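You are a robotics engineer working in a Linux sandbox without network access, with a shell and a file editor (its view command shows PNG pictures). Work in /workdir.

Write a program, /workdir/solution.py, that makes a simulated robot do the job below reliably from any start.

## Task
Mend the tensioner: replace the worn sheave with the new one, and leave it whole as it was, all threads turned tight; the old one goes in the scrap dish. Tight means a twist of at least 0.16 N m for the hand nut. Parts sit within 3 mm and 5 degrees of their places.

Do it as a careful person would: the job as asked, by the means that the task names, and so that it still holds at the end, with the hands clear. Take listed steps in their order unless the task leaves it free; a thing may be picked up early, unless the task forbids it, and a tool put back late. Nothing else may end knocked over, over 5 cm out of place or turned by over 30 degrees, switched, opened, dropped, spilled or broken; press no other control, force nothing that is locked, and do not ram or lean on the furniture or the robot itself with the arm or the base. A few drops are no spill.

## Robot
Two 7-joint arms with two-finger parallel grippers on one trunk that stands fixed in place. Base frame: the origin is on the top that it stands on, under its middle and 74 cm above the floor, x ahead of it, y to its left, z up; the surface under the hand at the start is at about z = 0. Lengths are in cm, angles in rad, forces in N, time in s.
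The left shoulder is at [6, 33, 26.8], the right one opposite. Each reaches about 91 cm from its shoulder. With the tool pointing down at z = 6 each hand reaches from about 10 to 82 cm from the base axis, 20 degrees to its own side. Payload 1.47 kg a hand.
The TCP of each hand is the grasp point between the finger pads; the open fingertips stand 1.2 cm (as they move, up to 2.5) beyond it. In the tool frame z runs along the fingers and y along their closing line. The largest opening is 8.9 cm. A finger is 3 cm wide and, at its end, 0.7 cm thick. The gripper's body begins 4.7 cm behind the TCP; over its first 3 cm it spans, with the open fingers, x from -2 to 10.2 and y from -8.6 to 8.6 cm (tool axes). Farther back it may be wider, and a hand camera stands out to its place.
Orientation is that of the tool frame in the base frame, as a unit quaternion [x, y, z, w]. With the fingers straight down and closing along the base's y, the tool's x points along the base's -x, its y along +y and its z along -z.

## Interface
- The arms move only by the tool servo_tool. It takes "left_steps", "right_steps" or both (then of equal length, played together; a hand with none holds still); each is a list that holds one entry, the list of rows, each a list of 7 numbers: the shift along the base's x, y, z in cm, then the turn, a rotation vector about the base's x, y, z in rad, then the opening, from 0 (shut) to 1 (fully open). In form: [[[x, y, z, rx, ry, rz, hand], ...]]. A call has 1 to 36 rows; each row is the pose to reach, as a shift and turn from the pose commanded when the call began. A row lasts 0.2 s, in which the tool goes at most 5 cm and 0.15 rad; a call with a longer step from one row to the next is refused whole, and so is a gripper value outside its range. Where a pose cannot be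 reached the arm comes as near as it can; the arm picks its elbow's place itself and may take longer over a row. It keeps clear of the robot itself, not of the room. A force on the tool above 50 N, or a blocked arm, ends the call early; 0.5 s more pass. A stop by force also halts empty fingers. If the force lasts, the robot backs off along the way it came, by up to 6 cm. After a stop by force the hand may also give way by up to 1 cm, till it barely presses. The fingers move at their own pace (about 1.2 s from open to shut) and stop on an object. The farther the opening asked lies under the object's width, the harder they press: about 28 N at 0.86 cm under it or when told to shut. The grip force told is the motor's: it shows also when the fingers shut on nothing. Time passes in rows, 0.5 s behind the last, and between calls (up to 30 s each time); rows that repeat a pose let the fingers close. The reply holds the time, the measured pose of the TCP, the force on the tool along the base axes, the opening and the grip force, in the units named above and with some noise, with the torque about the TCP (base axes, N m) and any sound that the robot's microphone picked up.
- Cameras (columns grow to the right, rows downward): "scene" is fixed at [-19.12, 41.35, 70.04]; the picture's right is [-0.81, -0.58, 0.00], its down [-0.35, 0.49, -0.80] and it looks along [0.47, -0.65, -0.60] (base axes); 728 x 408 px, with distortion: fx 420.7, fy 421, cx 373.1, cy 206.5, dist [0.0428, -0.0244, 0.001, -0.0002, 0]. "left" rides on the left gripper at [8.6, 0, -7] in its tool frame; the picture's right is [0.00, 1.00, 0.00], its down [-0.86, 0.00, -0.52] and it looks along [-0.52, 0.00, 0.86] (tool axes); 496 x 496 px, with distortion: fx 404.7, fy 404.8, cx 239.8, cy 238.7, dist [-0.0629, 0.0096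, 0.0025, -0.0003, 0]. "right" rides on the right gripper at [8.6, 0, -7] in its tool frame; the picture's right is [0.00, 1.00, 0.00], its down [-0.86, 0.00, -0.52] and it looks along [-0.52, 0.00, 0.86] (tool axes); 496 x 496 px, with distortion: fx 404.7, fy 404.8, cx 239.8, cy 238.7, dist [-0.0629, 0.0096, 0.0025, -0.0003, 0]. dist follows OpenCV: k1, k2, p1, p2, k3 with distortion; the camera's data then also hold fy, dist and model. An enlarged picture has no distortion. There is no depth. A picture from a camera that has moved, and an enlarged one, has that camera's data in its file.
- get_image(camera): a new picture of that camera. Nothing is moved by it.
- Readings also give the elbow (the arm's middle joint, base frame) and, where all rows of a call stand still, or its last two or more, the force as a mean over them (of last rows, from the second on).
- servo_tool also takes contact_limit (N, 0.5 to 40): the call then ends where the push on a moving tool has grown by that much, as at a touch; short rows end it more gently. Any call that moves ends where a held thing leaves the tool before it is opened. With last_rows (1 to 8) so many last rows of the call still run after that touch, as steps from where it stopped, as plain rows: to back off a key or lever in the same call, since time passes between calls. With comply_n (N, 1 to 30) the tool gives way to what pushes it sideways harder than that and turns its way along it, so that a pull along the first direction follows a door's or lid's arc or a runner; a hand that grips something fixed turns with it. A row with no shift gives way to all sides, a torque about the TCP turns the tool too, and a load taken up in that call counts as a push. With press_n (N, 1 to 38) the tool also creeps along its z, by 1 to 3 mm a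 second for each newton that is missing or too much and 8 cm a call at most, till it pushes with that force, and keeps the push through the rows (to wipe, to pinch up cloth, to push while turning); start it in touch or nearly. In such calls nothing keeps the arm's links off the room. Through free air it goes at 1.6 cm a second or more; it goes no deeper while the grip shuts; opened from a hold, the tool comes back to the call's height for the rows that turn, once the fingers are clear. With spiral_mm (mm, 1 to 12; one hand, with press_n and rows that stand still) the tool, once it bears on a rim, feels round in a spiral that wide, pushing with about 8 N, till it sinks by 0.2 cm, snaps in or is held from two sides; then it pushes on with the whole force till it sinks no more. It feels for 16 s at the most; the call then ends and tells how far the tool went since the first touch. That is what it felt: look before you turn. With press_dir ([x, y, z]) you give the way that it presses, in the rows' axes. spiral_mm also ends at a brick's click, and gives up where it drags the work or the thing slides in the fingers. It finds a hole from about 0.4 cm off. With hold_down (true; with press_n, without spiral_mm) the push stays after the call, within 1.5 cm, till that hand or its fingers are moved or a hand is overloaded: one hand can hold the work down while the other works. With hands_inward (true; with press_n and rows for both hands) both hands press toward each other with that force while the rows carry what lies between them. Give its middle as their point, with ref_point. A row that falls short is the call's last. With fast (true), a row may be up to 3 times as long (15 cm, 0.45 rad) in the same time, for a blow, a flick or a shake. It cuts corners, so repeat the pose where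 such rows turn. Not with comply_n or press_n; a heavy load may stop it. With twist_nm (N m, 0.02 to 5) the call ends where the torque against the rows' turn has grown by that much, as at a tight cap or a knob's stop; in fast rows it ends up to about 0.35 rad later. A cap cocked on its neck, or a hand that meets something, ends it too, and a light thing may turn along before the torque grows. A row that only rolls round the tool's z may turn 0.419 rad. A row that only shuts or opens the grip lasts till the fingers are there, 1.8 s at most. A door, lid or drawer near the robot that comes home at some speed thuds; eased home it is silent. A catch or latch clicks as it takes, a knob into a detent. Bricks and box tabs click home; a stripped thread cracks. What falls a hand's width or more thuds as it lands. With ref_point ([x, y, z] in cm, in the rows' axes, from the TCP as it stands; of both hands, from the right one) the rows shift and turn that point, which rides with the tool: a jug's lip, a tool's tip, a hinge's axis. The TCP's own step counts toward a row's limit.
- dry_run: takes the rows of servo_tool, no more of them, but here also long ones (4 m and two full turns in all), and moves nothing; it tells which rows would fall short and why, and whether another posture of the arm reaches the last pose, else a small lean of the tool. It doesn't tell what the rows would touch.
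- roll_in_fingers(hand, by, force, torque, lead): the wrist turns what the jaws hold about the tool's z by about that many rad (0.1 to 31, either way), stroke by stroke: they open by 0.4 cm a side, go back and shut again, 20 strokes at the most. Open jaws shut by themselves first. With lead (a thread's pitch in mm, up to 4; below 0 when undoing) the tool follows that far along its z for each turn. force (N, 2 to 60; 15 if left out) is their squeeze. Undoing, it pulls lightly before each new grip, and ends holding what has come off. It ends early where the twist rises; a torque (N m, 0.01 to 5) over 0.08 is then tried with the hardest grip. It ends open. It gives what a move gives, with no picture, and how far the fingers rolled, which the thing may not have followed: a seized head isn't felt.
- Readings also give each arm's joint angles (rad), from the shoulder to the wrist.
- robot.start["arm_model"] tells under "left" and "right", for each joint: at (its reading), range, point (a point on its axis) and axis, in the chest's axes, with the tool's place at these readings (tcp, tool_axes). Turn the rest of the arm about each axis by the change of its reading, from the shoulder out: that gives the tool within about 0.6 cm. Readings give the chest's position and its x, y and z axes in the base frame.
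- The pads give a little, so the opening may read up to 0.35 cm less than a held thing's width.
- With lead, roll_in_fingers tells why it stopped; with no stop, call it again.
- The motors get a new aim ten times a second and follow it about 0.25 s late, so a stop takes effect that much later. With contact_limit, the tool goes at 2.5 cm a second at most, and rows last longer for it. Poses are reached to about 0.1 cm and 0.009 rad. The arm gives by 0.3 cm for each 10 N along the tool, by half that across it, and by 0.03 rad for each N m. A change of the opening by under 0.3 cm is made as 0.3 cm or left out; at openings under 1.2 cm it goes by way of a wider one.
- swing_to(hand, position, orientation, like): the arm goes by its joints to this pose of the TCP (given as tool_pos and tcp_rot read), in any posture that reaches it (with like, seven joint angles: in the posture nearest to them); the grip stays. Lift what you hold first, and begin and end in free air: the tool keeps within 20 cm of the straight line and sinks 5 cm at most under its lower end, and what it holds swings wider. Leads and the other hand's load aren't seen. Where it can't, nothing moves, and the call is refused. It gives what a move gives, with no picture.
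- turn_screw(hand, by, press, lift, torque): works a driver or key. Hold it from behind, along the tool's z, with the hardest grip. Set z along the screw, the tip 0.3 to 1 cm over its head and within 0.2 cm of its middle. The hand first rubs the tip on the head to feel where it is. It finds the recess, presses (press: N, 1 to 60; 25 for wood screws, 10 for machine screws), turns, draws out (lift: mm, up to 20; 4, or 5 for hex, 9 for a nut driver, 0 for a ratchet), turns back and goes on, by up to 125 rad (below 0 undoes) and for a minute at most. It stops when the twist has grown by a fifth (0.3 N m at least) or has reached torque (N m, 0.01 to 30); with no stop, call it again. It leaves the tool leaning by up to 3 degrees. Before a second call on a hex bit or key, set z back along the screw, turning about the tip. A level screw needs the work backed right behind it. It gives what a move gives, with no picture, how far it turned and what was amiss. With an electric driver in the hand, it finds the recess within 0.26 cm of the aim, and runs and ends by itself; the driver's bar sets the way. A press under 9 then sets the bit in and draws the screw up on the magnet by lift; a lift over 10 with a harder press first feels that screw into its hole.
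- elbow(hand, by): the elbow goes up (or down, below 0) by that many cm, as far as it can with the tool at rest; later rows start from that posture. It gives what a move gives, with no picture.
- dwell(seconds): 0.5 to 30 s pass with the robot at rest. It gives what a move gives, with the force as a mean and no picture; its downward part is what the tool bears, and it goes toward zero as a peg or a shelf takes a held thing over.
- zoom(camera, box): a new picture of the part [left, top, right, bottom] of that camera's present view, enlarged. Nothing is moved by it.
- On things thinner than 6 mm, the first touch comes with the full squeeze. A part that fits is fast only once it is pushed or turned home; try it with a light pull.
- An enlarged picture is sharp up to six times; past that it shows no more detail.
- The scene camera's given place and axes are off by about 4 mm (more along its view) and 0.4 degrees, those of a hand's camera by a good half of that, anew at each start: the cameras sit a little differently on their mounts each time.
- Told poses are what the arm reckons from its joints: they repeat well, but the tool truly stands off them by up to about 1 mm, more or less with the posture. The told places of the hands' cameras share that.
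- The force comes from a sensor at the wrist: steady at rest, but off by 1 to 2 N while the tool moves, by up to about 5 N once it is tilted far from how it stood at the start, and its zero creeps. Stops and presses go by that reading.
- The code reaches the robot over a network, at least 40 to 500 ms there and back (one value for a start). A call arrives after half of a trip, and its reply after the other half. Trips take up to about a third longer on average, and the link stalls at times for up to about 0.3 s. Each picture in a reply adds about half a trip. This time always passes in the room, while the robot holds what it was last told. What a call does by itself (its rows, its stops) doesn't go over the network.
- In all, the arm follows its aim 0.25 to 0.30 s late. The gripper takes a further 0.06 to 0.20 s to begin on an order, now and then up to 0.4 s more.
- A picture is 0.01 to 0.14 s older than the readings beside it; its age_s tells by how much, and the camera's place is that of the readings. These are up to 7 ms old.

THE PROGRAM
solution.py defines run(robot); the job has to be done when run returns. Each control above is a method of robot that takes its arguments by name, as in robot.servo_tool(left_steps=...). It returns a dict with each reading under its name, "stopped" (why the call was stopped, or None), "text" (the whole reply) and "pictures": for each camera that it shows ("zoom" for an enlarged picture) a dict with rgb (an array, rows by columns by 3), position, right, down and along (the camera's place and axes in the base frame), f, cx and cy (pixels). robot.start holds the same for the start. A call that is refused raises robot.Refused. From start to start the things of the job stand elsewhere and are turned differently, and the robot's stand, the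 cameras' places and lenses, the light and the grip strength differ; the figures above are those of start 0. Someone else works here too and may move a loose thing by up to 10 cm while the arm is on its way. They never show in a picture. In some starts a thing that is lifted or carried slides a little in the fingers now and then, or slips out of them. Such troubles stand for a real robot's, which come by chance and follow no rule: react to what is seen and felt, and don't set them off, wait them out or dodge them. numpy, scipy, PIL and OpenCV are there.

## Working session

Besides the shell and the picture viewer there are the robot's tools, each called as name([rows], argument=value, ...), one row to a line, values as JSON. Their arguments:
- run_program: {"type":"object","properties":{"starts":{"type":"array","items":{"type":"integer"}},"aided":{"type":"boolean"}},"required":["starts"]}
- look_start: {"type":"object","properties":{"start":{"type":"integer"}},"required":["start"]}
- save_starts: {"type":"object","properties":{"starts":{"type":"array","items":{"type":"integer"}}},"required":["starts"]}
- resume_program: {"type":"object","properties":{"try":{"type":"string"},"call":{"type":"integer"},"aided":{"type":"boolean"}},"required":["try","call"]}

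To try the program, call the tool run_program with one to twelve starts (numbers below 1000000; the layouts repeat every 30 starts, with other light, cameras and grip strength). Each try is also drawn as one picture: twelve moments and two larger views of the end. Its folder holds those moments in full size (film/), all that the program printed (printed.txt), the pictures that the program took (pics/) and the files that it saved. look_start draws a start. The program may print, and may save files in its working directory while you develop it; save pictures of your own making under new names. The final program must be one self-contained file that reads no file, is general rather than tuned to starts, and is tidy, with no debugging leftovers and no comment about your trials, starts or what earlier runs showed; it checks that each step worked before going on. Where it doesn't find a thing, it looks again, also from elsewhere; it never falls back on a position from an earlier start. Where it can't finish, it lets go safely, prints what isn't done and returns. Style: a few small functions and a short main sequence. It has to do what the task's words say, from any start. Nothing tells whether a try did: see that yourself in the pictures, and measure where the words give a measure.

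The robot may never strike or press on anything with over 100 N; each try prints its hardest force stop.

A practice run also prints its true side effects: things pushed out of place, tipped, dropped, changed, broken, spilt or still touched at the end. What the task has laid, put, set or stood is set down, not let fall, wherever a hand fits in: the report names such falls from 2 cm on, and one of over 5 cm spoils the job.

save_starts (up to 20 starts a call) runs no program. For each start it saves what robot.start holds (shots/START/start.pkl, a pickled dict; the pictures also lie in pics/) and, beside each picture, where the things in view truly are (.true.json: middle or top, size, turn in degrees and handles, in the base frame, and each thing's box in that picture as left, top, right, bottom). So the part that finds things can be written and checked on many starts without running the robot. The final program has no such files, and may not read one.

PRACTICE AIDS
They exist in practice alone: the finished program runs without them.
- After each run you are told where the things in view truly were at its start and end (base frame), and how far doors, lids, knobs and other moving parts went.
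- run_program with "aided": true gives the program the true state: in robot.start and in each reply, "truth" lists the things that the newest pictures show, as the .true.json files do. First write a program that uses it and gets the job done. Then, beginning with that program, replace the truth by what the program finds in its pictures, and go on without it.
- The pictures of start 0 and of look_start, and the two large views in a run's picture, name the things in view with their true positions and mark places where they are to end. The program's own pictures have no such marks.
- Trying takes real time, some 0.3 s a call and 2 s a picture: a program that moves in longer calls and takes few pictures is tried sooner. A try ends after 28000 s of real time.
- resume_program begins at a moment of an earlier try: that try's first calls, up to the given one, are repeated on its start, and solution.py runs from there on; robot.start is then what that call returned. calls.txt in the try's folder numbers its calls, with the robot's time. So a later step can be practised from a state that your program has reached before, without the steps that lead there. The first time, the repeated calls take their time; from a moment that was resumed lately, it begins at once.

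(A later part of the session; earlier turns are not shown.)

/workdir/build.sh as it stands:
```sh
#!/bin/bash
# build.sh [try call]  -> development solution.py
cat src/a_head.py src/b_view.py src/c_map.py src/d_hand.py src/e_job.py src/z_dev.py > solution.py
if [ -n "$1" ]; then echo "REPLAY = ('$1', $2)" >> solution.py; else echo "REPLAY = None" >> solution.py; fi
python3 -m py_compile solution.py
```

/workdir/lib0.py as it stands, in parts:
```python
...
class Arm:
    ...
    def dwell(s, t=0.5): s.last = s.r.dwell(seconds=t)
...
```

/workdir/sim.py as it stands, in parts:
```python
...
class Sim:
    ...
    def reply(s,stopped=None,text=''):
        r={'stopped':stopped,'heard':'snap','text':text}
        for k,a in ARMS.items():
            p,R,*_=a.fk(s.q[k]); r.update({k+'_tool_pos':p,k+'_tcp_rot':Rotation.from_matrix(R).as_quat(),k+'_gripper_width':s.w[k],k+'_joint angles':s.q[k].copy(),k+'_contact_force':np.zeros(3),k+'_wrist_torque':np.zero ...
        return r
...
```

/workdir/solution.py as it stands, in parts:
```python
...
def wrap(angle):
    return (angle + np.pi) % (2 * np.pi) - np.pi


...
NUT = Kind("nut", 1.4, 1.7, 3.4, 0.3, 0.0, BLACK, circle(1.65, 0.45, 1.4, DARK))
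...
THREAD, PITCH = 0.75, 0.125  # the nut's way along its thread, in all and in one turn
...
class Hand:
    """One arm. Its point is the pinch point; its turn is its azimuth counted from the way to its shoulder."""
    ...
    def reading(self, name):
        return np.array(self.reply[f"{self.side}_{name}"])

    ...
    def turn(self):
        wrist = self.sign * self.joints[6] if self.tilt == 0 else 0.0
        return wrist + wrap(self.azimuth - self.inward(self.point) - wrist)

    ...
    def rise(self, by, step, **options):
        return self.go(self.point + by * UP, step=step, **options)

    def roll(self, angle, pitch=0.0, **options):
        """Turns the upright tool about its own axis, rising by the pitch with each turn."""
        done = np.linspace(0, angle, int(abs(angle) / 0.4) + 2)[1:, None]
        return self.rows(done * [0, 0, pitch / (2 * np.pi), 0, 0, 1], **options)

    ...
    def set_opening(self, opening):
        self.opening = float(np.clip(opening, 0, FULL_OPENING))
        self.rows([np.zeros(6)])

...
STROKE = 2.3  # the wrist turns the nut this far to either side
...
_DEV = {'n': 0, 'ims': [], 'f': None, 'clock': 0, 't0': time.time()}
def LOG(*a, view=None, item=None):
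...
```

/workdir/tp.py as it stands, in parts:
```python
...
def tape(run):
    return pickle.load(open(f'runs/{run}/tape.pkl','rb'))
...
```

```bash
cd /workdir && ls runs | tail -20; for s in 2 5 9 22; do echo == $s; grep -n "BREAKAWAY" runs/040_start$s/log.txt; done; sed -n '/as found/,$p' runs/040_start2/log.txt | cut -c1-260 | head -120
```

```text
037_start133
037_start136
037_start139
037_start143
037_start146
037_start149
038_start0
038_start13
038_start20
038_start9
039_start0
039_start13
039_start20
039_start26
039_start5
039_start9
040_start2
040_start22
040_start5
040_start9
== 2
21:BREAKAWAY as found [(0.002, -0.21), (0.014, -0.31), (0.032, -0.3), (0.047, -0.32), (0.064, -0.3), (0.079, -0.32), (0.092, -0.32), (0.105, -0.32), (0.129, -0.3), (0.139, -0.29), (0.24, -0.22), (0.343, -0.15), (0.447, -0.09), (0.551, -0.06)]
63:BREAKAWAY tightened [(0.016, -0.03), (0.033, -0.01), (0.047, -0.04), (0.057, 0.04), (0.077, -0.03), (0.09, -0.02), (0.109, 0.02), (0.125, 0.03), (0.133, 0.04), (0.157, 0.0), (0.244, -0.19), (0.348, -0.03), (0.45, -0.02), (0.548, -0.03)]
== 5
21:BREAKAWAY as found [(0.003, -0.19), (0.019, -0.28), (0.038, -0.29), (0.051, -0.29), (0.07, -0.3), (0.082, -0.29), (0.098, -0.3), (0.111, -0.29), (0.129, -0.28), (0.143, -0.27), (0.245, -0.17), (0.348, -0.11), (0.453, -0.06), (0.551, -0.01)]
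64:BREAKAWAY tightened [(0.016, 0.01), (0.031, 0.0), (0.049, 0.01), (0.058, 0.0), (0.076, -0.01), (0.092, 0.0), (0.102, 0.0), (0.12, 0.02), (0.136, 0.0), (0.154, 0.0), (0.25, 0.0), (0.352, 0.02), (0.442, -0.25), (0.551, 0.06)]
== 9
21:BREAKAWAY as found [(0.009, -0.29), (0.019, -0.3), (0.035, -0.29), (0.048, -0.3), (0.066, -0.29), (0.079, -0.29), (0.095, -0.3), (0.114, -0.28), (0.123, -0.29), (0.143, -0.26), (0.244, -0.2), (0.345, -0.11), (0.445, -0.06), (0.55, -0.01)]
67:BREAKAWAY tightened [(0.014, -0.03), (0.031, -0.05), (0.049, -0.05), (0.056, -0.04), (0.074, -0.05), (0.089, -0.19), (0.095, -0.3), (0.114, -0.29), (0.123, -0.3), (0.141, -0.31), (0.249, -0.05), (0.351, -0.04), (0.45, -0.04), (0.547, -0.05)]
== 22
21:BREAKAWAY as found [(0.01, -0.28), (0.022, -0.29), (0.039, -0.29), (0.049, -0.29), (0.067, -0.28), (0.084, -0.29), (0.095, -0.29), (0.116, -0.28), (0.126, -0.28), (0.147, -0.26), (0.247, -0.2), (0.351, -0.14), (0.45, -0.05), (0.552, -0.03)]
64:BREAKAWAY tightened [(0.017, -0.03), (0.033, -0.04), (0.043, -0.05), (0.065, -0.04), (0.072, -0.05), (0.088, -0.03), (0.104, -0.05), (0.123, -0.03), (0.135, -0.04), (0.151, -0.03), (0.252, -0.03), (0.354, -0.02), (0.451, -0.02), (0.551, -0.04)]
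BREAKAWAY as found [(0.002, -0.21), (0.014, -0.31), (0.032, -0.3), (0.047, -0.32), (0.064, -0.3), (0.079, -0.32), (0.092, -0.32), (0.105, -0.32), (0.129, -0.3), (0.139, -0.29), (0.24, -0.22), (0.343, -0.15), (0.447, -0.09), (0.551, -0.06)]
[127 177s 722r] travel right [ 28.01 -24.96  15.8 ] -1.65 0.0 [18 18 18 18 18 18] [ 0.11 -0.87  0.22  2.83  0.18  1.18  0.93]
[131 181s 736r] measure nut [ 27.95 -24.86  12.88   0.  ] 0.83 off [-0.06  0.1  -0.12]
[132 184s 744r] grasp [-0.07  0.01 -0.03] [ 0.1 -0.6 -0.7] None
[133 186s 757r] shut 3.36 [-0.03  0.03 -0.02] [ 1.7 -0.2 -0.9]
[134 188s 781r] stroke 3.95 [ 28.07 -25.02  13.08] [ 2.6 -3.1 -0.6] [ 0.15 -0.29 -0.04] -1.94
[138 198s 825r] stroke 4.6 [ 28.03 -25.    13.15] [-0.8  0.3 -0.2] [ 0.   -0.05 -0.01] -1.93
[142 207s 859r] stroke 4.6 [ 28.01 -25.03  13.29] [ 2.6 -2.8 -0.9] [-0.07 -0.14 -0.03] -1.93
[146 216s 894r] stroke 4.61 [ 28.02 -25.01  13.41] [-1.5 -4.1  2.8] [-0.05 -0.13 -0.05] -1.93
[150 226s 931r] stroke 4.61 [ 28.05 -25.03  13.45] [ 2.7 -3.6 -0.1] [-0.1  -0.2  -0.04] -1.94
[154 236s 969r] stroke 4.61 [ 28.05 -25.02  13.52] [ 1.9 -3.9  0.4] [ 0.02 -0.05 -0.04] -1.93
[158 246s 1004r] stroke 4.62 [ 28.04 -25.01  13.63] [ 2.9 -2.6 -0.6] [-0.32 -0.03 -0.05] -1.94
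[162 255s 1037r] stroke 4.61 [ 28.06 -25.04  13.78] [ 1.6 -3.4  1.8] [-0.1  -0.11 -0.05] -1.94
[166 266s 1073r] stroke 4.61 [ 28.04 -24.98  13.81] [ 1.4 -3.2 -0.4] [-0.05 -0.1  -0.02] -1.93
[170]   >> fingers rolled: -5.411 | strokes: 2 | stopped: it has come off its thread and is still held
[170 281s 1130r] unscrew [ 28.05 -24.98  14.54] 3.36
[171 283s 1140r] lifted [ 28.02 -24.95  16.19] [ 0.   0.1 -0.8] 3.36
[171 283s 1140r] spot nut [28.5  7.5  0. ] -1.65 1.79 1.93
[171 283s 1140r] travel right [28.5   7.5   3.58] -1.65 0.0 [17 17 17 17 17 17 16 16 16 16 14 14 14 11 11 10  5  5  5  5  5  5  5  5  5  5  4  4  4  4  4  4  4  4  4  4  4  4  4] [ 1.48 -1.36 -0.84  2.75 -0.81  1.63 -2.93]
[186 308s 1247r] laid [ 0.    0.05 -0.1 ] [-0.5  0.  -0.2] 3.36 stopped in row 26 (right hand): the force on the tool changed by as mu
[188 311s 1255r] suits right [28.5   7.55  0.  ] 2.76 2.08
[190 313s 1260r] measure nut [28.49  7.64 -0.09  0.  ] 0.94 off [-0.01  0.1  -0.09]
[190 313s 1260r] collar 0.62
[191 316s 1267r] grasp [-0.02  0.01 -0.01] [-0.2  0.3 -0.4] None
[192 318s 1271r] shut 3.36 [-0.02 -0.01 -0.01] [-0.3  0.  -0.4]
[192 318s 1271r] travel right [ 28.01 -24.96  16.89] -1.65 0.0 [ 4  4  4  4 20 20 22 22 22 22 22 22 16 17 17 17 17] [ 1.13  0.33 -0.07  2.26  0.04  0.55  1.57]
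[196 325s 1300r] measure nut [ 27.99 -24.84  16.6    0.  ] 0.98 off [ 0.02  0.08 -0.05]
[198 330s 1318r] lower [ 27.98 -24.94  13.77] [ 0.   0.8 -0.2] stopped in row 12 (right hand): the force on the tool changed by as mu
[199 331s 1324r] stroke 0.65 [ 28.02 -24.94  13.75] [-1.4  3.9 -0.8] [-0.03 -0.09  0.02] 2.4
[203 341s 1357r] stroke 4.6 [ 28.03 -24.94  13.64] [-1.8  3.6 -0.4] [ 0.04 -0.1   0.03] 2.41
[207 350s 1385r] stroke 4.6 [ 28.   -24.99  13.59] [-0.7 -0.2 -0.2] [-0.01 -0.06  0.01] 2.41
[211 360s 1419r] stroke 4.6 [ 28.02 -24.98  13.5 ] [ 0.3 -0.5 -0.8] [ 0.01 -0.02  0.02] 2.41
[215 369s 1456r] stroke 4.6 [ 28.03 -25.    13.39] [ 0.2 -0.2 -0.6] [-0.04 -0.04 -0.01] 2.42
[219 378s 1487r] stroke 4.6 [ 28.02 -24.98  13.32] [ 0.  -0.9 -0.2] [ 0.01 -0.04 -0.02] 2.42
[223 388s 1520r] stroke 4.6 [ 28.   -25.03  13.27] [-0.6 -0.7 -0.6] [-0.02 -0.08 -0.01] 2.42
[227 398s 1557r] stroke 4.42 [ 28.03 -24.94  13.14] [-1.2  0.4 -0.2] [ 0.06 -0.18 -0.01] 2.28
[231]   >> fingers rolled: 6.109 | strokes: 5 | stopped: the twist at the wrist rose to the torque asked for
[231 441s 1784r] screw [ 28.05 -25.02  13.45] 5.04
[234 444s 1794r] measure nut [ 27.87 -24.86  12.83   0.  ] 0.85 off [-0.14  0.1  -0.17]
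[234 444s 1794r] travel right [ 28.01 -24.96  15.8 ] -1.65 0.0 [18 18 18 18 18 18 18 18] [ 0.21 -0.87  0.14  2.83  0.1   1.17  0.77]
[238 451s 1812r] grasp [0.04 0.   0.  ] [-0.2  0.5 -0.3] None
[239 452s 1823r] shut 3.33 [-0.01 -0.   -0.01] [-2.3 -0.2  0.1]
BREAKAWAY tightened [(0.016, -0.03), (0.033, -0.01), (0.047, -0.04), (0.057, 0.04), (0.077, -0.03), (0.09, -0.02), (0.109, 0.02), (0.125, 0.03), (0.133, 0.04), (0.157, 0.0), (0.244, -0.19), (0.348, -0.03), (0.45, -0.02), (0.548, -0.03)]
```

```bash
cd /workdir && cat tp.py; ls runs/040_start2; tail -30 runs/040_start2/calls.txt | cut -c1-250; cat runs/040_start2/printed.txt | head -30
```

```text
import pickle, cv2, numpy as np
from PIL import Image
def tape(run):
    return pickle.load(open(f'runs/{run}/tape.pkl','rb'))
def pic(t,n,key='zoom'):
    p=dict(t[n]['pictures'][key]); p['rgb']=cv2.imdecode(p['rgb'],1); return p
calls.txt
film
film.png
fits.png
log.txt
pics
printed.txt
solution.py
tape.pkl
227 398.3 s servo_tool
228 399.4 s servo_tool
229 400.5 s servo_tool
230 401.6 s servo_tool
231 440.8 s roll_in_fingers
232 441.9 s servo_tool
233 443.5 s servo_tool
234 443.6 s zoom
235 445.3 s servo_tool
236 446.8 s servo_tool
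237 447.9 s servo_tool
238 450.6 s servo_tool
239 452.1 s servo_tool
240 453.8 s dwell
241 454.7 s servo_tool
242 455.6 s servo_tool
243 456.6 s servo_tool
244 457.5 s servo_tool
245 458.4 s servo_tool
246 459.3 s servo_tool
247 460.2 s servo_tool
248 461.1 s servo_tool
249 462.0 s servo_tool
250 462.9 s servo_tool
251 463.9 s servo_tool
252 464.8 s servo_tool
253 465.7 s servo_tool
254 466.6 s servo_tool
255 468.8 s servo_tool
256 470.3 s servo_tool
```

```bash
cd /workdir && cat > tt.py <<'EOF'
import sys
from tp import *
t=tape(sys.argv[1])
lo,hi=int(sys.argv[2]),int(sys.argv[3])
for i in range(lo,min(hi,len(t))):
    r=t[i]
    tr=r.get('truth')
    s=''
    if tr:
        items = tr if isinstance(tr,list) else [dict(v,name=k) for k,v in tr.items()]
        for it in items:
            if any(w in str(it.get('name','')) for w in ('nut','link')):
                s+=' || '+str({k:v for k,v in it.items() if k not in('box','boxes','size')})
    side='right' if len(sys.argv)<5 else sys.argv[4]
    print(i,r.get('_name'),r.get(side+'_wrist_torque'),r.get(side+'_contact_force'),r.get(side+'_gripper_width'),r.get('heard'),s[:600])
EOF
python3 tt.py runs/../040_start2 0 1 2>&1 | head; python3 tt.py 040_start2 0 1; python3 tt.py 040_start2 100 135; python3 tt.py 040_start2 225 257
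```

```text
Traceback (most recent call last):
  File "/workdir/tt.py", line 3, in <module>
    t=tape(sys.argv[1])
  File "/workdir/tp.py", line 4, in tape
    return pickle.load(open(f'runs/{run}/tape.pkl','rb'))
                       ~~~~^^^^^^^^^^^^^^^^^^^^^^^^^^^^^
FileNotFoundError: [Errno 2] No such file or directory: 'runs/runs/../040_start2/tape.pkl'
0 None [0.01, 0.0, 0.0] [0.0, -0.1, 0.0] 8.88 None  || {'name': 'guard link', 'centre': [30.8, -25.0, 12.4], 'yaw': -90.0, 'tilt': 3, 'foot_top_z': [11.8, 13.0]} || {'name': 'hand nut', 'centre': [28.0, -25.0, 13.7], 'yaw': -90.0, 'tilt': 0, 'foot_top_z': [13.0, 14.4]}
100 servo_tool [0.01, -0.02, -0.01] [-0.2, 0.0, -0.6] 1.6 None  || {'name': 'guard link', 'centre': [30.8, -25.0, 12.4], 'yaw': -90.0, 'tilt': 3, 'foot_top_z': [11.8, 13.0]} || {'name': 'hand nut', 'centre': [28.0, -25.0, 13.7], 'yaw': -90.0, 'tilt': 0, 'foot_top_z': [13.0, 14.4]}
101 servo_tool [0.05, 0.0, -0.01] [0.0, -0.3, -0.7] 1.6 None  || {'name': 'guard link', 'centre': [30.8, -25.0, 12.4], 'yaw': -90.0, 'tilt': 3, 'foot_top_z': [11.8, 13.0]} || {'name': 'hand nut', 'centre': [28.0, -25.0, 13.7], 'yaw': -90.0, 'tilt': 0, 'foot_top_z': [13.0, 14.4]}
102 servo_tool [-0.02, 0.01, -0.01] [0.1, 0.1, -0.3] 1.6 None  || {'name': 'guard link', 'centre': [30.8, -25.0, 12.4], 'yaw': -90.0, 'tilt': 3, 'foot_top_z': [11.8, 13.0]} || {'name': 'hand nut', 'centre': [28.0, -25.0, 13.7], 'yaw': -90.0, 'tilt': 0, 'foot_top_z': [13.0, 14.4]}
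103 servo_tool [-0.01, -0.07, 0.0] [-0.5, 0.1, -0.1] 1.6 None  || {'name': 'guard link', 'centre': [30.8, -25.0, 12.4], 'yaw': -90.0, 'tilt': 3, 'foot_top_z': [11.8, 13.0]} || {'name': 'hand nut', 'centre': [28.0, -25.0, 13.7], 'yaw': -90.0, 'tilt': 0, 'foot_top_z': [13.0, 14.4]}
104 servo_tool [-0.01, -0.08, 0.0] [-0.4, 0.1, -0.5] 2.8 None  || {'name': 'guard link', 'centre': [30.8, -25.0, 12.4], 'yaw': -90.0, 'tilt': 3, 'foot_top_z': [11.8, 13.0]} || {'name': 'hand nut', 'centre': [28.0, -25.0, 13.7], 'yaw': -90.0, 'tilt': 0, 'foot_top_z': [13.0, 14.4]}
105 servo_tool [-0.01, -0.05, -0.01] [-0.2, 0.1, -0.4] 2.8 None  || {'name': 'guard link', 'centre': [30.8, -25.0, 12.4], 'yaw': -90.0, 'tilt': 3, 'foot_top_z': [11.8, 13.0]} || {'name': 'hand nut', 'centre': [28.0, -25.0, 13.7], 'yaw': -90.0, 'tilt': 0, 'foot_top_z': [13.0, 14.4]}
106 servo_tool [0.02, 0.01, 0.0] [0.1, -0.1, -0.3] 4.59 None  || {'name': 'guard link', 'centre': [30.8, -25.0, 12.4], 'yaw': -90.0, 'tilt': 3, 'foot_top_z': [11.8, 13.0]} || {'name': 'hand nut', 'centre': [28.0, -25.0, 13.7], 'yaw': -90.0, 'tilt': 0, 'foot_top_z': [13.0, 14.4]}
107 servo_tool [-0.02, -0.02, 0.0] [-0.1, 0.1, -0.6] 4.59 None  || {'name': 'guard link', 'centre': [30.8, -25.0, 12.4], 'yaw': -90.0, 'tilt': 3, 'foot_top_z': [11.8, 13.0]} || {'name': 'hand nut', 'centre': [28.0, -25.0, 13.7], 'yaw': -90.0, 'tilt': 0, 'foot_top_z': [13.0, 14.4]}
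108 servo_tool [0.04, -0.01, -0.01] [-0.2, -0.2, -0.8] 4.59 None  || {'name': 'guard link', 'centre': [30.8, -25.0, 12.4], 'yaw': -90.0, 'tilt': 3, 'foot_top_z': [11.8, 13.0]} || {'name': 'hand nut', 'centre': [28.0, -25.0, 13.7], 'yaw': -90.0, 'tilt': 0, 'foot_top_z': [13.0, 14.4]}
109 servo_tool [0.02, -0.02, 0.0] [-0.1, -0.1, -0.5] 4.59 None  || {'name': 'guard link', 'centre': [30.8, -25.0, 12.4], 'yaw': -90.0, 'tilt': 3, 'foot_top_z': [11.8, 13.0]} || {'name': 'hand nut', 'centre': [28.0, -25.0, 13.7], 'yaw': -90.0, 'tilt': 0, 'foot_top_z': [13.0, 14.4]}
110 servo_tool [0.02, 0.0, 0.03] [-1.1, -0.5, -0.1] 3.36 None  || {'name': 'guard link', 'centre': [30.8, -25.0, 12.4], 'yaw': -90.0, 'tilt': 3, 'foot_top_z': [11.8, 13.0]} || {'name': 'hand nut', 'centre': [28.0, -25.0, 13.7], 'yaw': -90.0, 'tilt': 0, 'foot_top_z': [13.0, 14.4]}
111 dwell [0.0, 0.02, 0.02] [-1.0, -0.4, -0.1] 3.36 None  || {'name': 'guard link', 'centre': [30.8, -25.0, 12.4], 'yaw': -90.0, 'tilt': 3, 'foot_top_z': [11.8, 13.0]} || {'name': 'hand nut', 'centre': [28.0, -25.0, 13.7], 'yaw': -90.0, 'tilt': 0, 'foot_top_z': [13.0, 14.4]}
112 servo_tool [0.0, 0.02, -0.19] [-0.2, 0.0, -0.5] 3.36 None  || {'name': 'guard link', 'centre': [30.8, -25.0, 12.4], 'yaw': -90.0, 'tilt': 3, 'foot_top_z': [11.8, 13.0]} || {'name': 'hand nut', 'centre': [28.0, -25.0, 13.7], 'yaw': -90.0, 'tilt': 0, 'foot_top_z': [13.0, 14.4]}
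113 servo_tool [0.03, -0.03, -0.29] [-0.3, -0.1, -0.6] 3.36 None  || {'name': 'guard link', 'centre': [30.8, -25.0, 12.4], 'yaw': -90.0, 'tilt': 3, 'foot_top_z': [11.8, 13.0]} || {'name': 'hand nut', 'centre': [28.0, -25.0, 13.7], 'yaw': -89.0, 'tilt': 0, 'foot_top_z': [13.0, 14.4]}
114 servo_tool [0.01, -0.01, -0.28] [-0.2, 0.3, -0.3] 3.36 None  || {'name': 'guard link', 'centre': [30.8, -25.0, 12.4], 'yaw': -90.0, 'tilt': 3, 'foot_top_z': [11.8, 13.0]} || {'name': 'hand nut', 'centre': [28.0, -25.0, 13.7], 'yaw': -88.0, 'tilt': 0, 'foot_top_z': [13.0, 14.4]}
115 servo_tool [0.0, -0.01, -0.3] [-0.2, 0.4, -0.4] 3.36 None  || {'name': 'guard link', 'centre': [30.8, -25.0, 12.4], 'yaw': -90.0, 'tilt': 3, 'foot_top_z': [11.8, 13.0]} || {'name': 'hand nut', 'centre': [28.0, -25.0, 13.7], 'yaw': -87.0, 'tilt': 0, 'foot_top_z': [13.0, 14.4]}
116 servo_tool [0.05, 0.01, -0.28] [-0.1, 0.2, -0.6] 3.36 None  || {'name': 'guard link', 'centre': [30.8, -25.0, 12.4], 'yaw': -90.0, 'tilt': 3, 'foot_top_z': [11.8, 13.0]} || {'name': 'hand nut', 'centre': [28.0, -25.0, 13.7], 'yaw': -86.0, 'tilt': 0, 'foot_top_z': [13.0, 14.4]}
117 servo_tool [0.06, 0.04, -0.3] [0.2, 0.1, -0.6] 3.36 None  || {'name': 'guard link', 'centre': [30.8, -25.0, 12.4], 'yaw': -89.0, 'tilt': 3, 'foot_top_z': [11.8, 13.0]} || {'name': 'hand nut', 'centre': [28.0, -25.0, 13.7], 'yaw': -86.0, 'tilt': 0, 'foot_top_z': [13.0, 14.4]}
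118 servo_tool [0.04, 0.03, -0.3] [0.2, 0.3, -0.6] 3.36 None  || {'name': 'guard link', 'centre': [30.8, -25.0, 12.4], 'yaw': -89.0, 'tilt': 3, 'foot_top_z': [11.8, 13.0]} || {'name': 'hand nut', 'centre': [28.0, -25.0, 13.7], 'yaw': -85.0, 'tilt': 0, 'foot_top_z': [13.0, 14.4]}
119 servo_tool [-0.01, 0.01, -0.3] [0.0, 0.2, -0.3] 3.36 None  || {'name': 'guard link', 'centre': [30.8, -25.0, 12.4], 'yaw': -89.0, 'tilt': 3, 'foot_top_z': [11.8, 13.0]} || {'name': 'hand nut', 'centre': [28.0, -25.0, 13.7], 'yaw': -84.0, 'tilt': 0, 'foot_top_z': [13.0, 14.4]}
120 servo_tool [-0.09, 0.15, -0.28] [0.9, 0.3, -0.5] 3.36 None  || {'name': 'guard link', 'centre': [30.8, -25.0, 12.4], 'yaw': -89.0, 'tilt': 3, 'foot_top_z': [11.8, 13.0]} || {'name': 'hand nut', 'centre': [28.0, -25.0, 13.7], 'yaw': -83.0, 'tilt': 0, 'foot_top_z': [13.0, 14.4]}
121 servo_tool [-0.01, -0.03, -0.27] [-0.4, 0.2, -0.4] 3.36 None  || {'name': 'guard link', 'centre': [30.8, -25.0, 12.4], 'yaw': -89.0, 'tilt': 3, 'foot_top_z': [11.8, 13.0]} || {'name': 'hand nut', 'centre': [28.0, -25.0, 13.7], 'yaw': -82.0, 'tilt': 0, 'foot_top_z': [13.0, 14.4]}
122 servo_tool [-0.02, -0.06, -0.2] [-0.5, 0.8, -0.1] 3.36 None  || {'name': 'guard link', 'centre': [30.8, -25.0, 12.4], 'yaw': -89.0, 'tilt': 3, 'foot_top_z': [11.8, 13.1]} || {'name': 'hand nut', 'centre': [28.0, -25.0, 13.7], 'yaw': -76.0, 'tilt': 0, 'foot_top_z': [13.0, 14.4]}
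123 servo_tool [0.01, -0.05, -0.13] [-0.2, -0.2, -0.3] 3.36 None  || {'name': 'guard link', 'centre': [30.8, -25.0, 12.4], 'yaw': -89.0, 'tilt': 3, 'foot_top_z': [11.8, 13.1]} || {'name': 'hand nut', 'centre': [28.0, -25.0, 13.7], 'yaw': -71.0, 'tilt': 0, 'foot_top_z': [13.0, 14.4]}
124 servo_tool [-0.02, 0.04, -0.07] [0.4, 0.0, -0.2] 3.36 None  || {'name': 'guard link', 'centre': [30.8, -25.0, 12.4], 'yaw': -89.0, 'tilt': 3, 'foot_top_z': [11.8, 13.1]} || {'name': 'hand nut', 'centre': [28.0, -25.0, 13.7], 'yaw': -65.0, 'tilt': 0, 'foot_top_z': [13.0, 14.4]}
125 servo_tool [0.0, -0.05, -0.04] [-0.7, 0.0, 0.2] 3.36 None  || {'name': 'guard link', 'centre': [30.8, -25.0, 12.4], 'yaw': -89.0, 'tilt': 3, 'foot_top_z': [11.8, 13.1]} || {'name': 'hand nut', 'centre': [28.0, -25.0, 13.7], 'yaw': -59.0, 'tilt': 0, 'foot_top_z': [13.0, 14.4]}
126 servo_tool [0.06, -0.03, -0.01] [-0.2, -0.4, -0.5] 4.56 None  || {'name': 'guard link', 'centre': [30.8, -25.0, 12.4], 'yaw': -88.0, 'tilt': 3, 'foot_top_z': [11.8, 13.1]} || {'name': 'hand nut', 'centre': [28.0, -25.0, 13.7], 'yaw': -59.0, 'tilt': 0, 'foot_top_z': [13.0, 14.4]}
127 servo_tool [0.03, -0.03, -0.01] [-0.2, -0.2, -0.5] 4.56 None  || {'name': 'guard link', 'centre': [30.8, -25.0, 12.4], 'yaw': -88.0, 'tilt': 3, 'foot_top_z': [11.8, 13.1]} || {'name': 'hand nut', 'centre': [28.0, -25.0, 13.7], 'yaw': -59.0, 'tilt': 0, 'foot_top_z': [13.0, 14.4]}
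128 servo_tool [0.02, -0.04, 0.0] [-0.2, -0.1, -0.4] 4.56 None  || {'name': 'guard link', 'centre': [30.8, -25.0, 12.4], 'yaw': -88.0, 'tilt': 3, 'foot_top_z': [11.8, 13.1]} || {'name': 'hand nut', 'centre': [28.0, -25.0, 13.7], 'yaw': -59.0, 'tilt': 0, 'foot_top_z': [13.0, 14.4]}
129 servo_tool [0.03, -0.04, -0.01] [-0.2, -0.2, -0.4] 4.56 None  || {'name': 'guard link', 'centre': [30.8, -25.0, 12.4], 'yaw': -88.0, 'tilt': 3, 'foot_top_z': [11.8, 13.1]} || {'name': 'hand nut', 'centre': [28.0, -25.0, 13.7], 'yaw': -59.0, 'tilt': 0, 'foot_top_z': [13.0, 14.4]}
130 servo_tool [0.0, -0.03, -0.01] [-0.1, 0.1, -0.7] 4.56 None  || {'name': 'guard link', 'centre': [30.8, -25.0, 12.4], 'yaw': -88.0, 'tilt': 3, 'foot_top_z': [11.8, 13.1]} || {'name': 'hand nut', 'centre': [28.0, -25.0, 13.7], 'yaw': -59.0, 'tilt': 0, 'foot_top_z': [13.0, 14.4]}
131 zoom None None None None  || {'name': 'guard link', 'centre': [30.8, -25.0, 12.4], 'yaw': -88.0, 'tilt': 3, 'foot_top_z': [11.8, 13.1]} || {'name': 'hand nut', 'centre': [28.0, -25.0, 13.7], 'yaw': -59.0, 'tilt': 0, 'foot_top_z': [13.0, 14.4]}
132 servo_tool [0.1, 0.0, -0.01] [0.1, -0.6, -0.7] 4.56 None  || {'name': 'guard link', 'centre': [30.8, -25.0, 12.4], 'yaw': -88.0, 'tilt': 3, 'foot_top_z': [11.8, 13.1]} || {'name': 'hand nut', 'centre': [28.0, -25.0, 13.7], 'yaw': -59.0, 'tilt': 0, 'foot_top_z': [13.0, 14.4]}
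133 servo_tool [0.1, 0.0, -0.04] [1.7, -0.2, -0.9] 3.36 None  || {'name': 'guard link', 'centre': [30.8, -25.0, 12.4], 'yaw': -88.0, 'tilt': 3, 'foot_top_z': [11.8, 13.1]} || {'name': 'hand nut', 'centre': [28.0, -25.0, 13.7], 'yaw': -59.0, 'tilt': 0, 'foot_top_z': [13.0, 14.4]}
134 servo_tool [0.15, -0.29, -0.04] [2.6, -3.1, -0.6] 3.36 None  || {'name': 'guard link', 'centre': [30.8, -25.0, 12.4], 'yaw': -88.0, 'tilt': 3, 'foot_top_z': [11.8, 13.1]} || {'name': 'hand nut', 'centre': [28.0, -25.0, 13.8], 'yaw': 168.0, 'tilt': 0, 'foot_top_z': [13.1, 14.5]}
225 servo_tool [-0.01, -0.05, -0.02] [-0.3, 0.1, -0.5] 4.17 None  || {'name': 'guard link', 'centre': [30.8, -25.0, 12.4], 'yaw': -88.0, 'tilt': 3, 'foot_top_z': [11.8, 13.1]} || {'name': 'hand nut', 'centre': [28.0, -25.0, 13.9], 'yaw': -61.0, 'tilt': 0, 'foot_top_z': [13.2, 14.6]}
226 servo_tool [0.01, -0.05, -0.03] [-0.1, 0.0, -0.2] 3.33 None  || {'name': 'guard link', 'centre': [30.8, -25.0, 12.4], 'yaw': -88.0, 'tilt': 3, 'foot_top_z': [11.8, 13.1]} || {'name': 'hand nut', 'centre': [28.0, -25.0, 13.9], 'yaw': -61.0, 'tilt': 0, 'foot_top_z': [13.2, 14.6]}
227 servo_tool [0.06, -0.18, -0.01] [-1.2, 0.4, -0.2] 3.33 None  || {'name': 'guard link', 'centre': [30.8, -25.0, 12.4], 'yaw': -88.0, 'tilt': 3, 'foot_top_z': [11.8, 13.1]} || {'name': 'hand nut', 'centre': [28.0, -25.0, 13.8], 'yaw': 45.0, 'tilt': 0, 'foot_top_z': [13.1, 14.5]}
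228 servo_tool [0.01, -0.06, -0.01] [-0.3, 0.0, -0.7] 4.23 None  || {'name': 'guard link', 'centre': [30.8, -25.0, 12.4], 'yaw': -88.0, 'tilt': 3, 'foot_top_z': [11.8, 13.1]} || {'name': 'hand nut', 'centre': [28.0, -25.0, 13.8], 'yaw': 46.0, 'tilt': 0, 'foot_top_z': [13.1, 14.5]}
229 servo_tool [-0.01, -0.04, -0.02] [-0.2, 0.2, -0.7] 4.23 None  || {'name': 'guard link', 'centre': [30.8, -25.0, 12.4], 'yaw': -88.0, 'tilt': 3, 'foot_top_z': [11.8, 13.1]} || {'name': 'hand nut', 'centre': [28.0, -25.0, 13.8], 'yaw': 46.0, 'tilt': 0, 'foot_top_z': [13.1, 14.5]}
230 servo_tool [-0.01, -0.08, -0.02] [-0.4, 0.1, -0.7] 4.23 None  || {'name': 'guard link', 'centre': [30.8, -25.0, 12.4], 'yaw': -88.0, 'tilt': 3, 'foot_top_z': [11.8, 13.1]} || {'name': 'hand nut', 'centre': [28.0, -25.0, 13.8], 'yaw': 46.0, 'tilt': 0, 'foot_top_z': [13.1, 14.5]}
231 roll_in_fingers [0.01, -0.06, -0.01] [-0.3, -0.1, -0.7] 5.04 None  || {'name': 'guard link', 'centre': [30.8, -25.0, 12.4], 'yaw': -89.0, 'tilt': 2, 'foot_top_z': [11.9, 13.0]} || {'name': 'hand nut', 'centre': [28.0, -25.0, 13.7], 'yaw': 50.0, 'tilt': 0, 'foot_top_z': [13.0, 14.4]}
232 servo_tool [0.0, -0.06, -0.01] [-0.2, 0.0, -0.6] 4.56 None  || {'name': 'guard link', 'centre': [30.8, -25.0, 12.4], 'yaw': -89.0, 'tilt': 2, 'foot_top_z': [11.9, 13.0]} || {'name': 'hand nut', 'centre': [28.0, -25.0, 13.7], 'yaw': 50.0, 'tilt': 0, 'foot_top_z': [13.0, 14.4]}
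233 servo_tool [-0.05, -0.07, -0.01] [-0.4, 0.3, -0.6] 4.56 None  || {'name': 'guard link', 'centre': [30.8, -25.0, 12.4], 'yaw': -89.0, 'tilt': 2, 'foot_top_z': [11.9, 13.0]} || {'name': 'hand nut', 'centre': [28.0, -25.0, 13.7], 'yaw': 50.0, 'tilt': 0, 'foot_top_z': [13.0, 14.4]}
234 zoom None None None None  || {'name': 'guard link', 'centre': [30.8, -25.0, 12.4], 'yaw': -89.0, 'tilt': 2, 'foot_top_z': [11.9, 13.0]} || {'name': 'hand nut', 'centre': [28.0, -25.0, 13.7], 'yaw': 50.0, 'tilt': 0, 'foot_top_z': [13.0, 14.4]}
235 servo_tool [-0.05, -0.08, -0.02] [-0.4, 0.4, -0.5] 4.56 None  || {'name': 'guard link', 'centre': [30.8, -25.0, 12.4], 'yaw': -89.0, 'tilt': 2, 'foot_top_z': [11.9, 13.0]} || {'name': 'hand nut', 'centre': [28.0, -25.0, 13.7], 'yaw': 50.0, 'tilt': 0, 'foot_top_z': [13.0, 14.4]}
236 servo_tool [-0.02, -0.02, -0.01] [0.0, 0.1, -0.6] 4.56 None  || {'name': 'guard link', 'centre': [30.8, -25.0, 12.4], 'yaw': -89.0, 'tilt': 2, 'foot_top_z': [11.9, 13.0]} || {'name': 'hand nut', 'centre': [28.0, -25.0, 13.7], 'yaw': 50.0, 'tilt': 0, 'foot_top_z': [13.0, 14.4]}
237 servo_tool [-0.01, -0.06, 0.0] [-0.3, 0.1, -0.6] 4.56 None  || {'name': 'guard link', 'centre': [30.8, -25.0, 12.4], 'yaw': -89.0, 'tilt': 2, 'foot_top_z': [11.9, 13.0]} || {'name': 'hand nut', 'centre': [28.0, -25.0, 13.7], 'yaw': 50.0, 'tilt': 0, 'foot_top_z': [13.0, 14.4]}
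238 servo_tool [-0.07, -0.06, -0.01] [-0.2, 0.5, -0.3] 4.56 None  || {'name': 'guard link', 'centre': [30.8, -25.0, 12.4], 'yaw': -89.0, 'tilt': 2, 'foot_top_z': [11.9, 13.0]} || {'name': 'hand nut', 'centre': [28.0, -25.0, 13.7], 'yaw': 50.0, 'tilt': 0, 'foot_top_z': [13.0, 14.4]}
239 servo_tool [-0.03, 0.01, -0.01] [-2.3, -0.2, 0.1] 3.33 None  || {'name': 'guard link', 'centre': [30.8, -25.0, 12.4], 'yaw': -89.0, 'tilt': 2, 'foot_top_z': [11.9, 13.0]} || {'name': 'hand nut', 'centre': [28.0, -25.0, 13.7], 'yaw': 50.0, 'tilt': 0, 'foot_top_z': [13.0, 14.4]}
240 dwell [-0.03, 0.01, -0.01] [-2.6, -0.4, 0.0] 3.33 None  || {'name': 'guard link', 'centre': [30.8, -25.0, 12.4], 'yaw': -89.0, 'tilt': 2, 'foot_top_z': [11.9, 13.0]} || {'name': 'hand nut', 'centre': [28.0, -25.0, 13.7], 'yaw': 50.0, 'tilt': 0, 'foot_top_z': [13.0, 14.4]}
241 servo_tool [-0.05, -0.01, -0.04] [-4.7, -0.3, 0.7] 3.33 None  || {'name': 'guard link', 'centre': [30.8, -25.0, 12.4], 'yaw': -89.0, 'tilt': 2, 'foot_top_z': [11.9, 13.0]} || {'name': 'hand nut', 'centre': [28.0, -25.0, 13.7], 'yaw': 51.0, 'tilt': 0, 'foot_top_z': [13.0, 14.4]}
242 servo_tool [0.08, -0.23, -0.02] [-6.5, -2.1, 2.1] 3.33 None  || {'name': 'guard link', 'centre': [30.8, -25.0, 12.4], 'yaw': -89.0, 'tilt': 2, 'foot_top_z': [11.9, 13.0]} || {'name': 'hand nut', 'centre': [28.0, -25.0, 13.7], 'yaw': 52.0, 'tilt': 0, 'foot_top_z': [13.0, 14.4]}
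243 servo_tool [-0.04, 0.25, -0.05] [-3.5, -0.6, 0.4] 3.33 None  || {'name': 'guard link', 'centre': [30.8, -25.0, 12.4], 'yaw': -89.0, 'tilt': 2, 'foot_top_z': [11.9, 13.0]} || {'name': 'hand nut', 'centre': [28.0, -25.0, 13.7], 'yaw': 53.0, 'tilt': 0, 'foot_top_z': [13.0, 14.4]}
244 servo_tool [-0.13, 0.06, 0.03] [-4.2, 0.4, -0.1] 3.33 None  || {'name': 'guard link', 'centre': [30.8, -25.0, 12.4], 'yaw': -89.0, 'tilt': 2, 'foot_top_z': [11.9, 13.0]} || {'name': 'hand nut', 'centre': [28.0, -25.0, 13.7], 'yaw': 53.0, 'tilt': 0, 'foot_top_z': [13.0, 14.4]}
245 servo_tool [0.04, -0.23, -0.04] [-6.3, -2.5, 2.2] 3.33 None  || {'name': 'guard link', 'centre': [30.8, -25.0, 12.4], 'yaw': -89.0, 'tilt': 2, 'foot_top_z': [11.9, 13.0]} || {'name': 'hand nut', 'centre': [28.0, -25.0, 13.7], 'yaw': 54.0, 'tilt': 0, 'foot_top_z': [13.0, 14.4]}
246 servo_tool [-0.12, 0.28, -0.03] [-3.3, -0.8, 0.7] 3.33 None  || {'name': 'guard link', 'centre': [30.8, -25.0, 12.4], 'yaw': -89.0, 'tilt': 2, 'foot_top_z': [11.9, 13.0]} || {'name': 'hand nut', 'centre': [28.0, -25.0, 13.7], 'yaw': 55.0, 'tilt': 0, 'foot_top_z': [13.0, 14.4]}
247 servo_tool [-0.11, 0.11, 0.01] [-3.9, -0.2, -0.8] 3.33 None  || {'name': 'guard link', 'centre': [30.8, -25.0, 12.4], 'yaw': -88.0, 'tilt': 2, 'foot_top_z': [11.9, 13.0]} || {'name': 'hand nut', 'centre': [28.0, -25.0, 13.7], 'yaw': 56.0, 'tilt': 0, 'foot_top_z': [13.0, 14.4]}
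248 servo_tool [-0.13, 0.29, 0.02] [-3.0, 0.2, -0.1] 3.33 None  || {'name': 'guard link', 'centre': [30.8, -25.0, 12.4], 'yaw': -88.0, 'tilt': 2, 'foot_top_z': [11.9, 13.0]} || {'name': 'hand nut', 'centre': [28.0, -25.0, 13.7], 'yaw': 57.0, 'tilt': 0, 'foot_top_z': [13.0, 14.4]}
249 servo_tool [-0.07, 0.28, 0.03] [-3.5, 0.0, -0.5] 3.33 None  || {'name': 'guard link', 'centre': [30.8, -25.0, 12.4], 'yaw': -88.0, 'tilt': 2, 'foot_top_z': [11.9, 13.0]} || {'name': 'hand nut', 'centre': [28.0, -25.0, 13.7], 'yaw': 57.0, 'tilt': 0, 'foot_top_z': [13.0, 14.4]}
250 servo_tool [0.01, -0.07, -0.01] [-6.3, -1.3, 0.9] 3.33 None  || {'name': 'guard link', 'centre': [30.8, -25.0, 12.4], 'yaw': -88.0, 'tilt': 2, 'foot_top_z': [11.9, 13.0]} || {'name': 'hand nut', 'centre': [28.0, -25.0, 13.7], 'yaw': 59.0, 'tilt': 0, 'foot_top_z': [13.0, 14.4]}
251 servo_tool [0.0, -0.12, -0.2] [-5.9, -1.4, 0.5] 3.33 None  || {'name': 'guard link', 'centre': [30.8, -25.0, 12.4], 'yaw': -88.0, 'tilt': 2, 'foot_top_z': [11.9, 13.0]} || {'name': 'hand nut', 'centre': [28.0, -25.0, 13.7], 'yaw': 64.0, 'tilt': 0, 'foot_top_z': [13.0, 14.4]}
252 servo_tool [-0.01, -0.17, -0.04] [-6.0, -0.7, 1.1] 3.33 None  || {'name': 'guard link', 'centre': [30.8, -25.0, 12.4], 'yaw': -88.0, 'tilt': 2, 'foot_top_z': [11.9, 13.0]} || {'name': 'hand nut', 'centre': [28.0, -25.0, 13.7], 'yaw': 69.0, 'tilt': 0, 'foot_top_z': [13.0, 14.4]}
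253 servo_tool [-0.17, 0.25, -0.03] [-3.3, -0.1, -0.1] 3.33 None  || {'name': 'guard link', 'centre': [30.9, -25.0, 12.4], 'yaw': -88.0, 'tilt': 2, 'foot_top_z': [11.9, 13.0]} || {'name': 'hand nut', 'centre': [28.0, -25.0, 13.7], 'yaw': 75.0, 'tilt': 0, 'foot_top_z': [13.0, 14.4]}
254 servo_tool [0.12, -0.09, -0.04] [-5.8, -1.9, 0.6] 3.33 None  || {'name': 'guard link', 'centre': [30.9, -25.0, 12.4], 'yaw': -88.0, 'tilt': 2, 'foot_top_z': [11.9, 13.0]} || {'name': 'hand nut', 'centre': [28.0, -25.0, 13.7], 'yaw': 81.0, 'tilt': 0, 'foot_top_z': [13.0, 14.4]}
255 servo_tool [0.03, -0.01, 0.0] [0.1, -0.1, -0.5] 4.56 None  || {'name': 'guard link', 'centre': [30.9, -25.0, 12.4], 'yaw': -88.0, 'tilt': 2, 'foot_top_z': [11.9, 13.0]} || {'name': 'hand nut', 'centre': [28.0, -25.0, 13.7], 'yaw': 81.0, 'tilt': 0, 'foot_top_z': [13.0, 14.4]}
256 servo_tool [-0.03, -0.04, -0.01] [-0.1, 0.3, -0.4] 4.56 None  || {'name': 'guard link', 'centre': [30.9, -25.0, 12.4], 'yaw': -88.0, 'tilt': 2, 'foot_top_z': [11.9, 13.0]} || {'name': 'hand nut', 'centre': [28.0, -25.0, 13.7], 'yaw': 81.0, 'tilt': 0, 'foot_top_z': [13.0, 14.4]}
```

```bash
cd /workdir && for s in 2 5 9 22; do grep roll_in runs/040_start$s/calls.txt | tr '\n' ';'; echo; done
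cat > x13.py <<'EOF'

# ---- torque profile when turning on from where tighten stopped
def tr(hand):
    out = ''
    for it in hand.reply.get('truth') or []:
        if 'nut' in it['name'] or 'link' in it['name']:
            out += f" | {it['name'][-4:]} yaw {it['yaw']} tilt {it['tilt']} z {it['foot_top_z']}"
    return out
def _run(robot):
    hands = [Hand(robot, "left"), Hand(robot, "right")]
    hand = min(hands, key=lambda h: h.point[2])
    hand.opening = 4.3
    hand.set_opening(4.3)
    hand.roll(STROKE - hand.turn())
    hand.set_opening(NUT.width - 1.2)
    hand.reply = hand.robot.dwell(seconds=1)
    t0, total, high = hand.reading("wrist_torque")[2], 0, 0
    for i in range(56):
        a = hand.azimuth
        hand.roll(-0.08, PITCH)
        total += wrap(hand.azimuth - a)
        tq = hand.reading("wrist_torque") - [0, 0, t0]
        LOG('cw', total, tq, hand.force, hand.foot[2], hand.width, hand.sounds, )
        print('      ', tr(hand), file=_DEV['f'])
        high = high + 1 if tq[2] > 0.42 else 0
        if high >= 3 or 'crack' in hand.sounds: break
    total = 0
    for i in range(24):
        a = hand.azimuth
        hand.roll(0.05, PITCH)
        total += wrap(hand.azimuth - a)
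        LOG('ccw', total, hand.reading("wrist_torque") - [0, 0, t0], hand.force, hand.foot[2], hand.width, hand.sounds)
        print('      ', tr(hand), file=_DEV['f'])
    hand.set_opening(4.6)
    hand.rise(4, 1)
EOF
./build.sh && cat x13.py >> solution.py
```

```text
170 280.8 s roll_in_fingers;231 440.8 s roll_in_fingers;
172 291.3 s roll_in_fingers;228 452.7 s roll_in_fingers;
172 252.6 s roll_in_fingers;228 408.0 s roll_in_fingers;
171 265.2 s roll_in_fingers;226 415.4 s roll_in_fingers;
```

resume_program(try="runs/040_start22", call=226, aided=true)

```text
start 22: the program ran to its end; ended at 456 s after 41 calls; force stops 0; side effects: none; picture: runs/041_start22/film.png
truly, at the start (base frame, cm): line sheave middle [55.0, 2.0, 3.1], turned 180.0 degrees; new sheave middle [72.0, 16.0, 0.9], turned 0.0 degrees; line sheave middle [55.0, 2.0, 8.5], turned -180.0 degrees; line sheave middle [55.0, 2.0, 11.2], turned -180.0 degrees; guard link middle [55.0, -0.8, 12.4], turned -180.0 degrees; hand nut middle [55.0, 2.0, 13.7], turned -180.0 degrees; thread cap middle [55.0, 2.0, 15.3], turned -180.0 degrees; worn sheave middle [55.0, 2.0, 5.8], turned -180.0 degrees; scrap dish inside top [20.0, 1.0, 0.4], turned -180.0 degrees; leaflet middle [59.6, -23.2, 13.3], turned 164.0 degrees; scrap dish middle [20.0, 1.0, 1.5], turned -180.0 degrees
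truly, at the end (base frame, cm): line sheave middle [55.0, 2.0, 3.1], turned -180.0 degrees; new sheave middle [72.0, 16.0, 0.9], turned 0.0 degrees; line sheave middle [55.0, 2.0, 8.5], turned -180.0 degrees; line sheave middle [55.0, 2.0, 11.2], turned -180.0 degrees; guard link middle [55.0, -0.9, 12.4], turned -178.0 degrees; hand nut middle [55.0, 2.0, 13.7], turned 25.0 degrees; thread cap middle [60.0, 16.4, 0.8], turned -165.0 degrees; worn sheave middle [55.0, 2.0, 5.8], turned -180.0 degrees; scrap dish inside top [20.0, 1.0, 0.4], turned -180.0 degrees; leaflet middle [59.6, -23.2, 13.3], turned 164.0 degrees; scrap dish middle [20.0, 1.0, 1.5], turned -180.0 degrees
```

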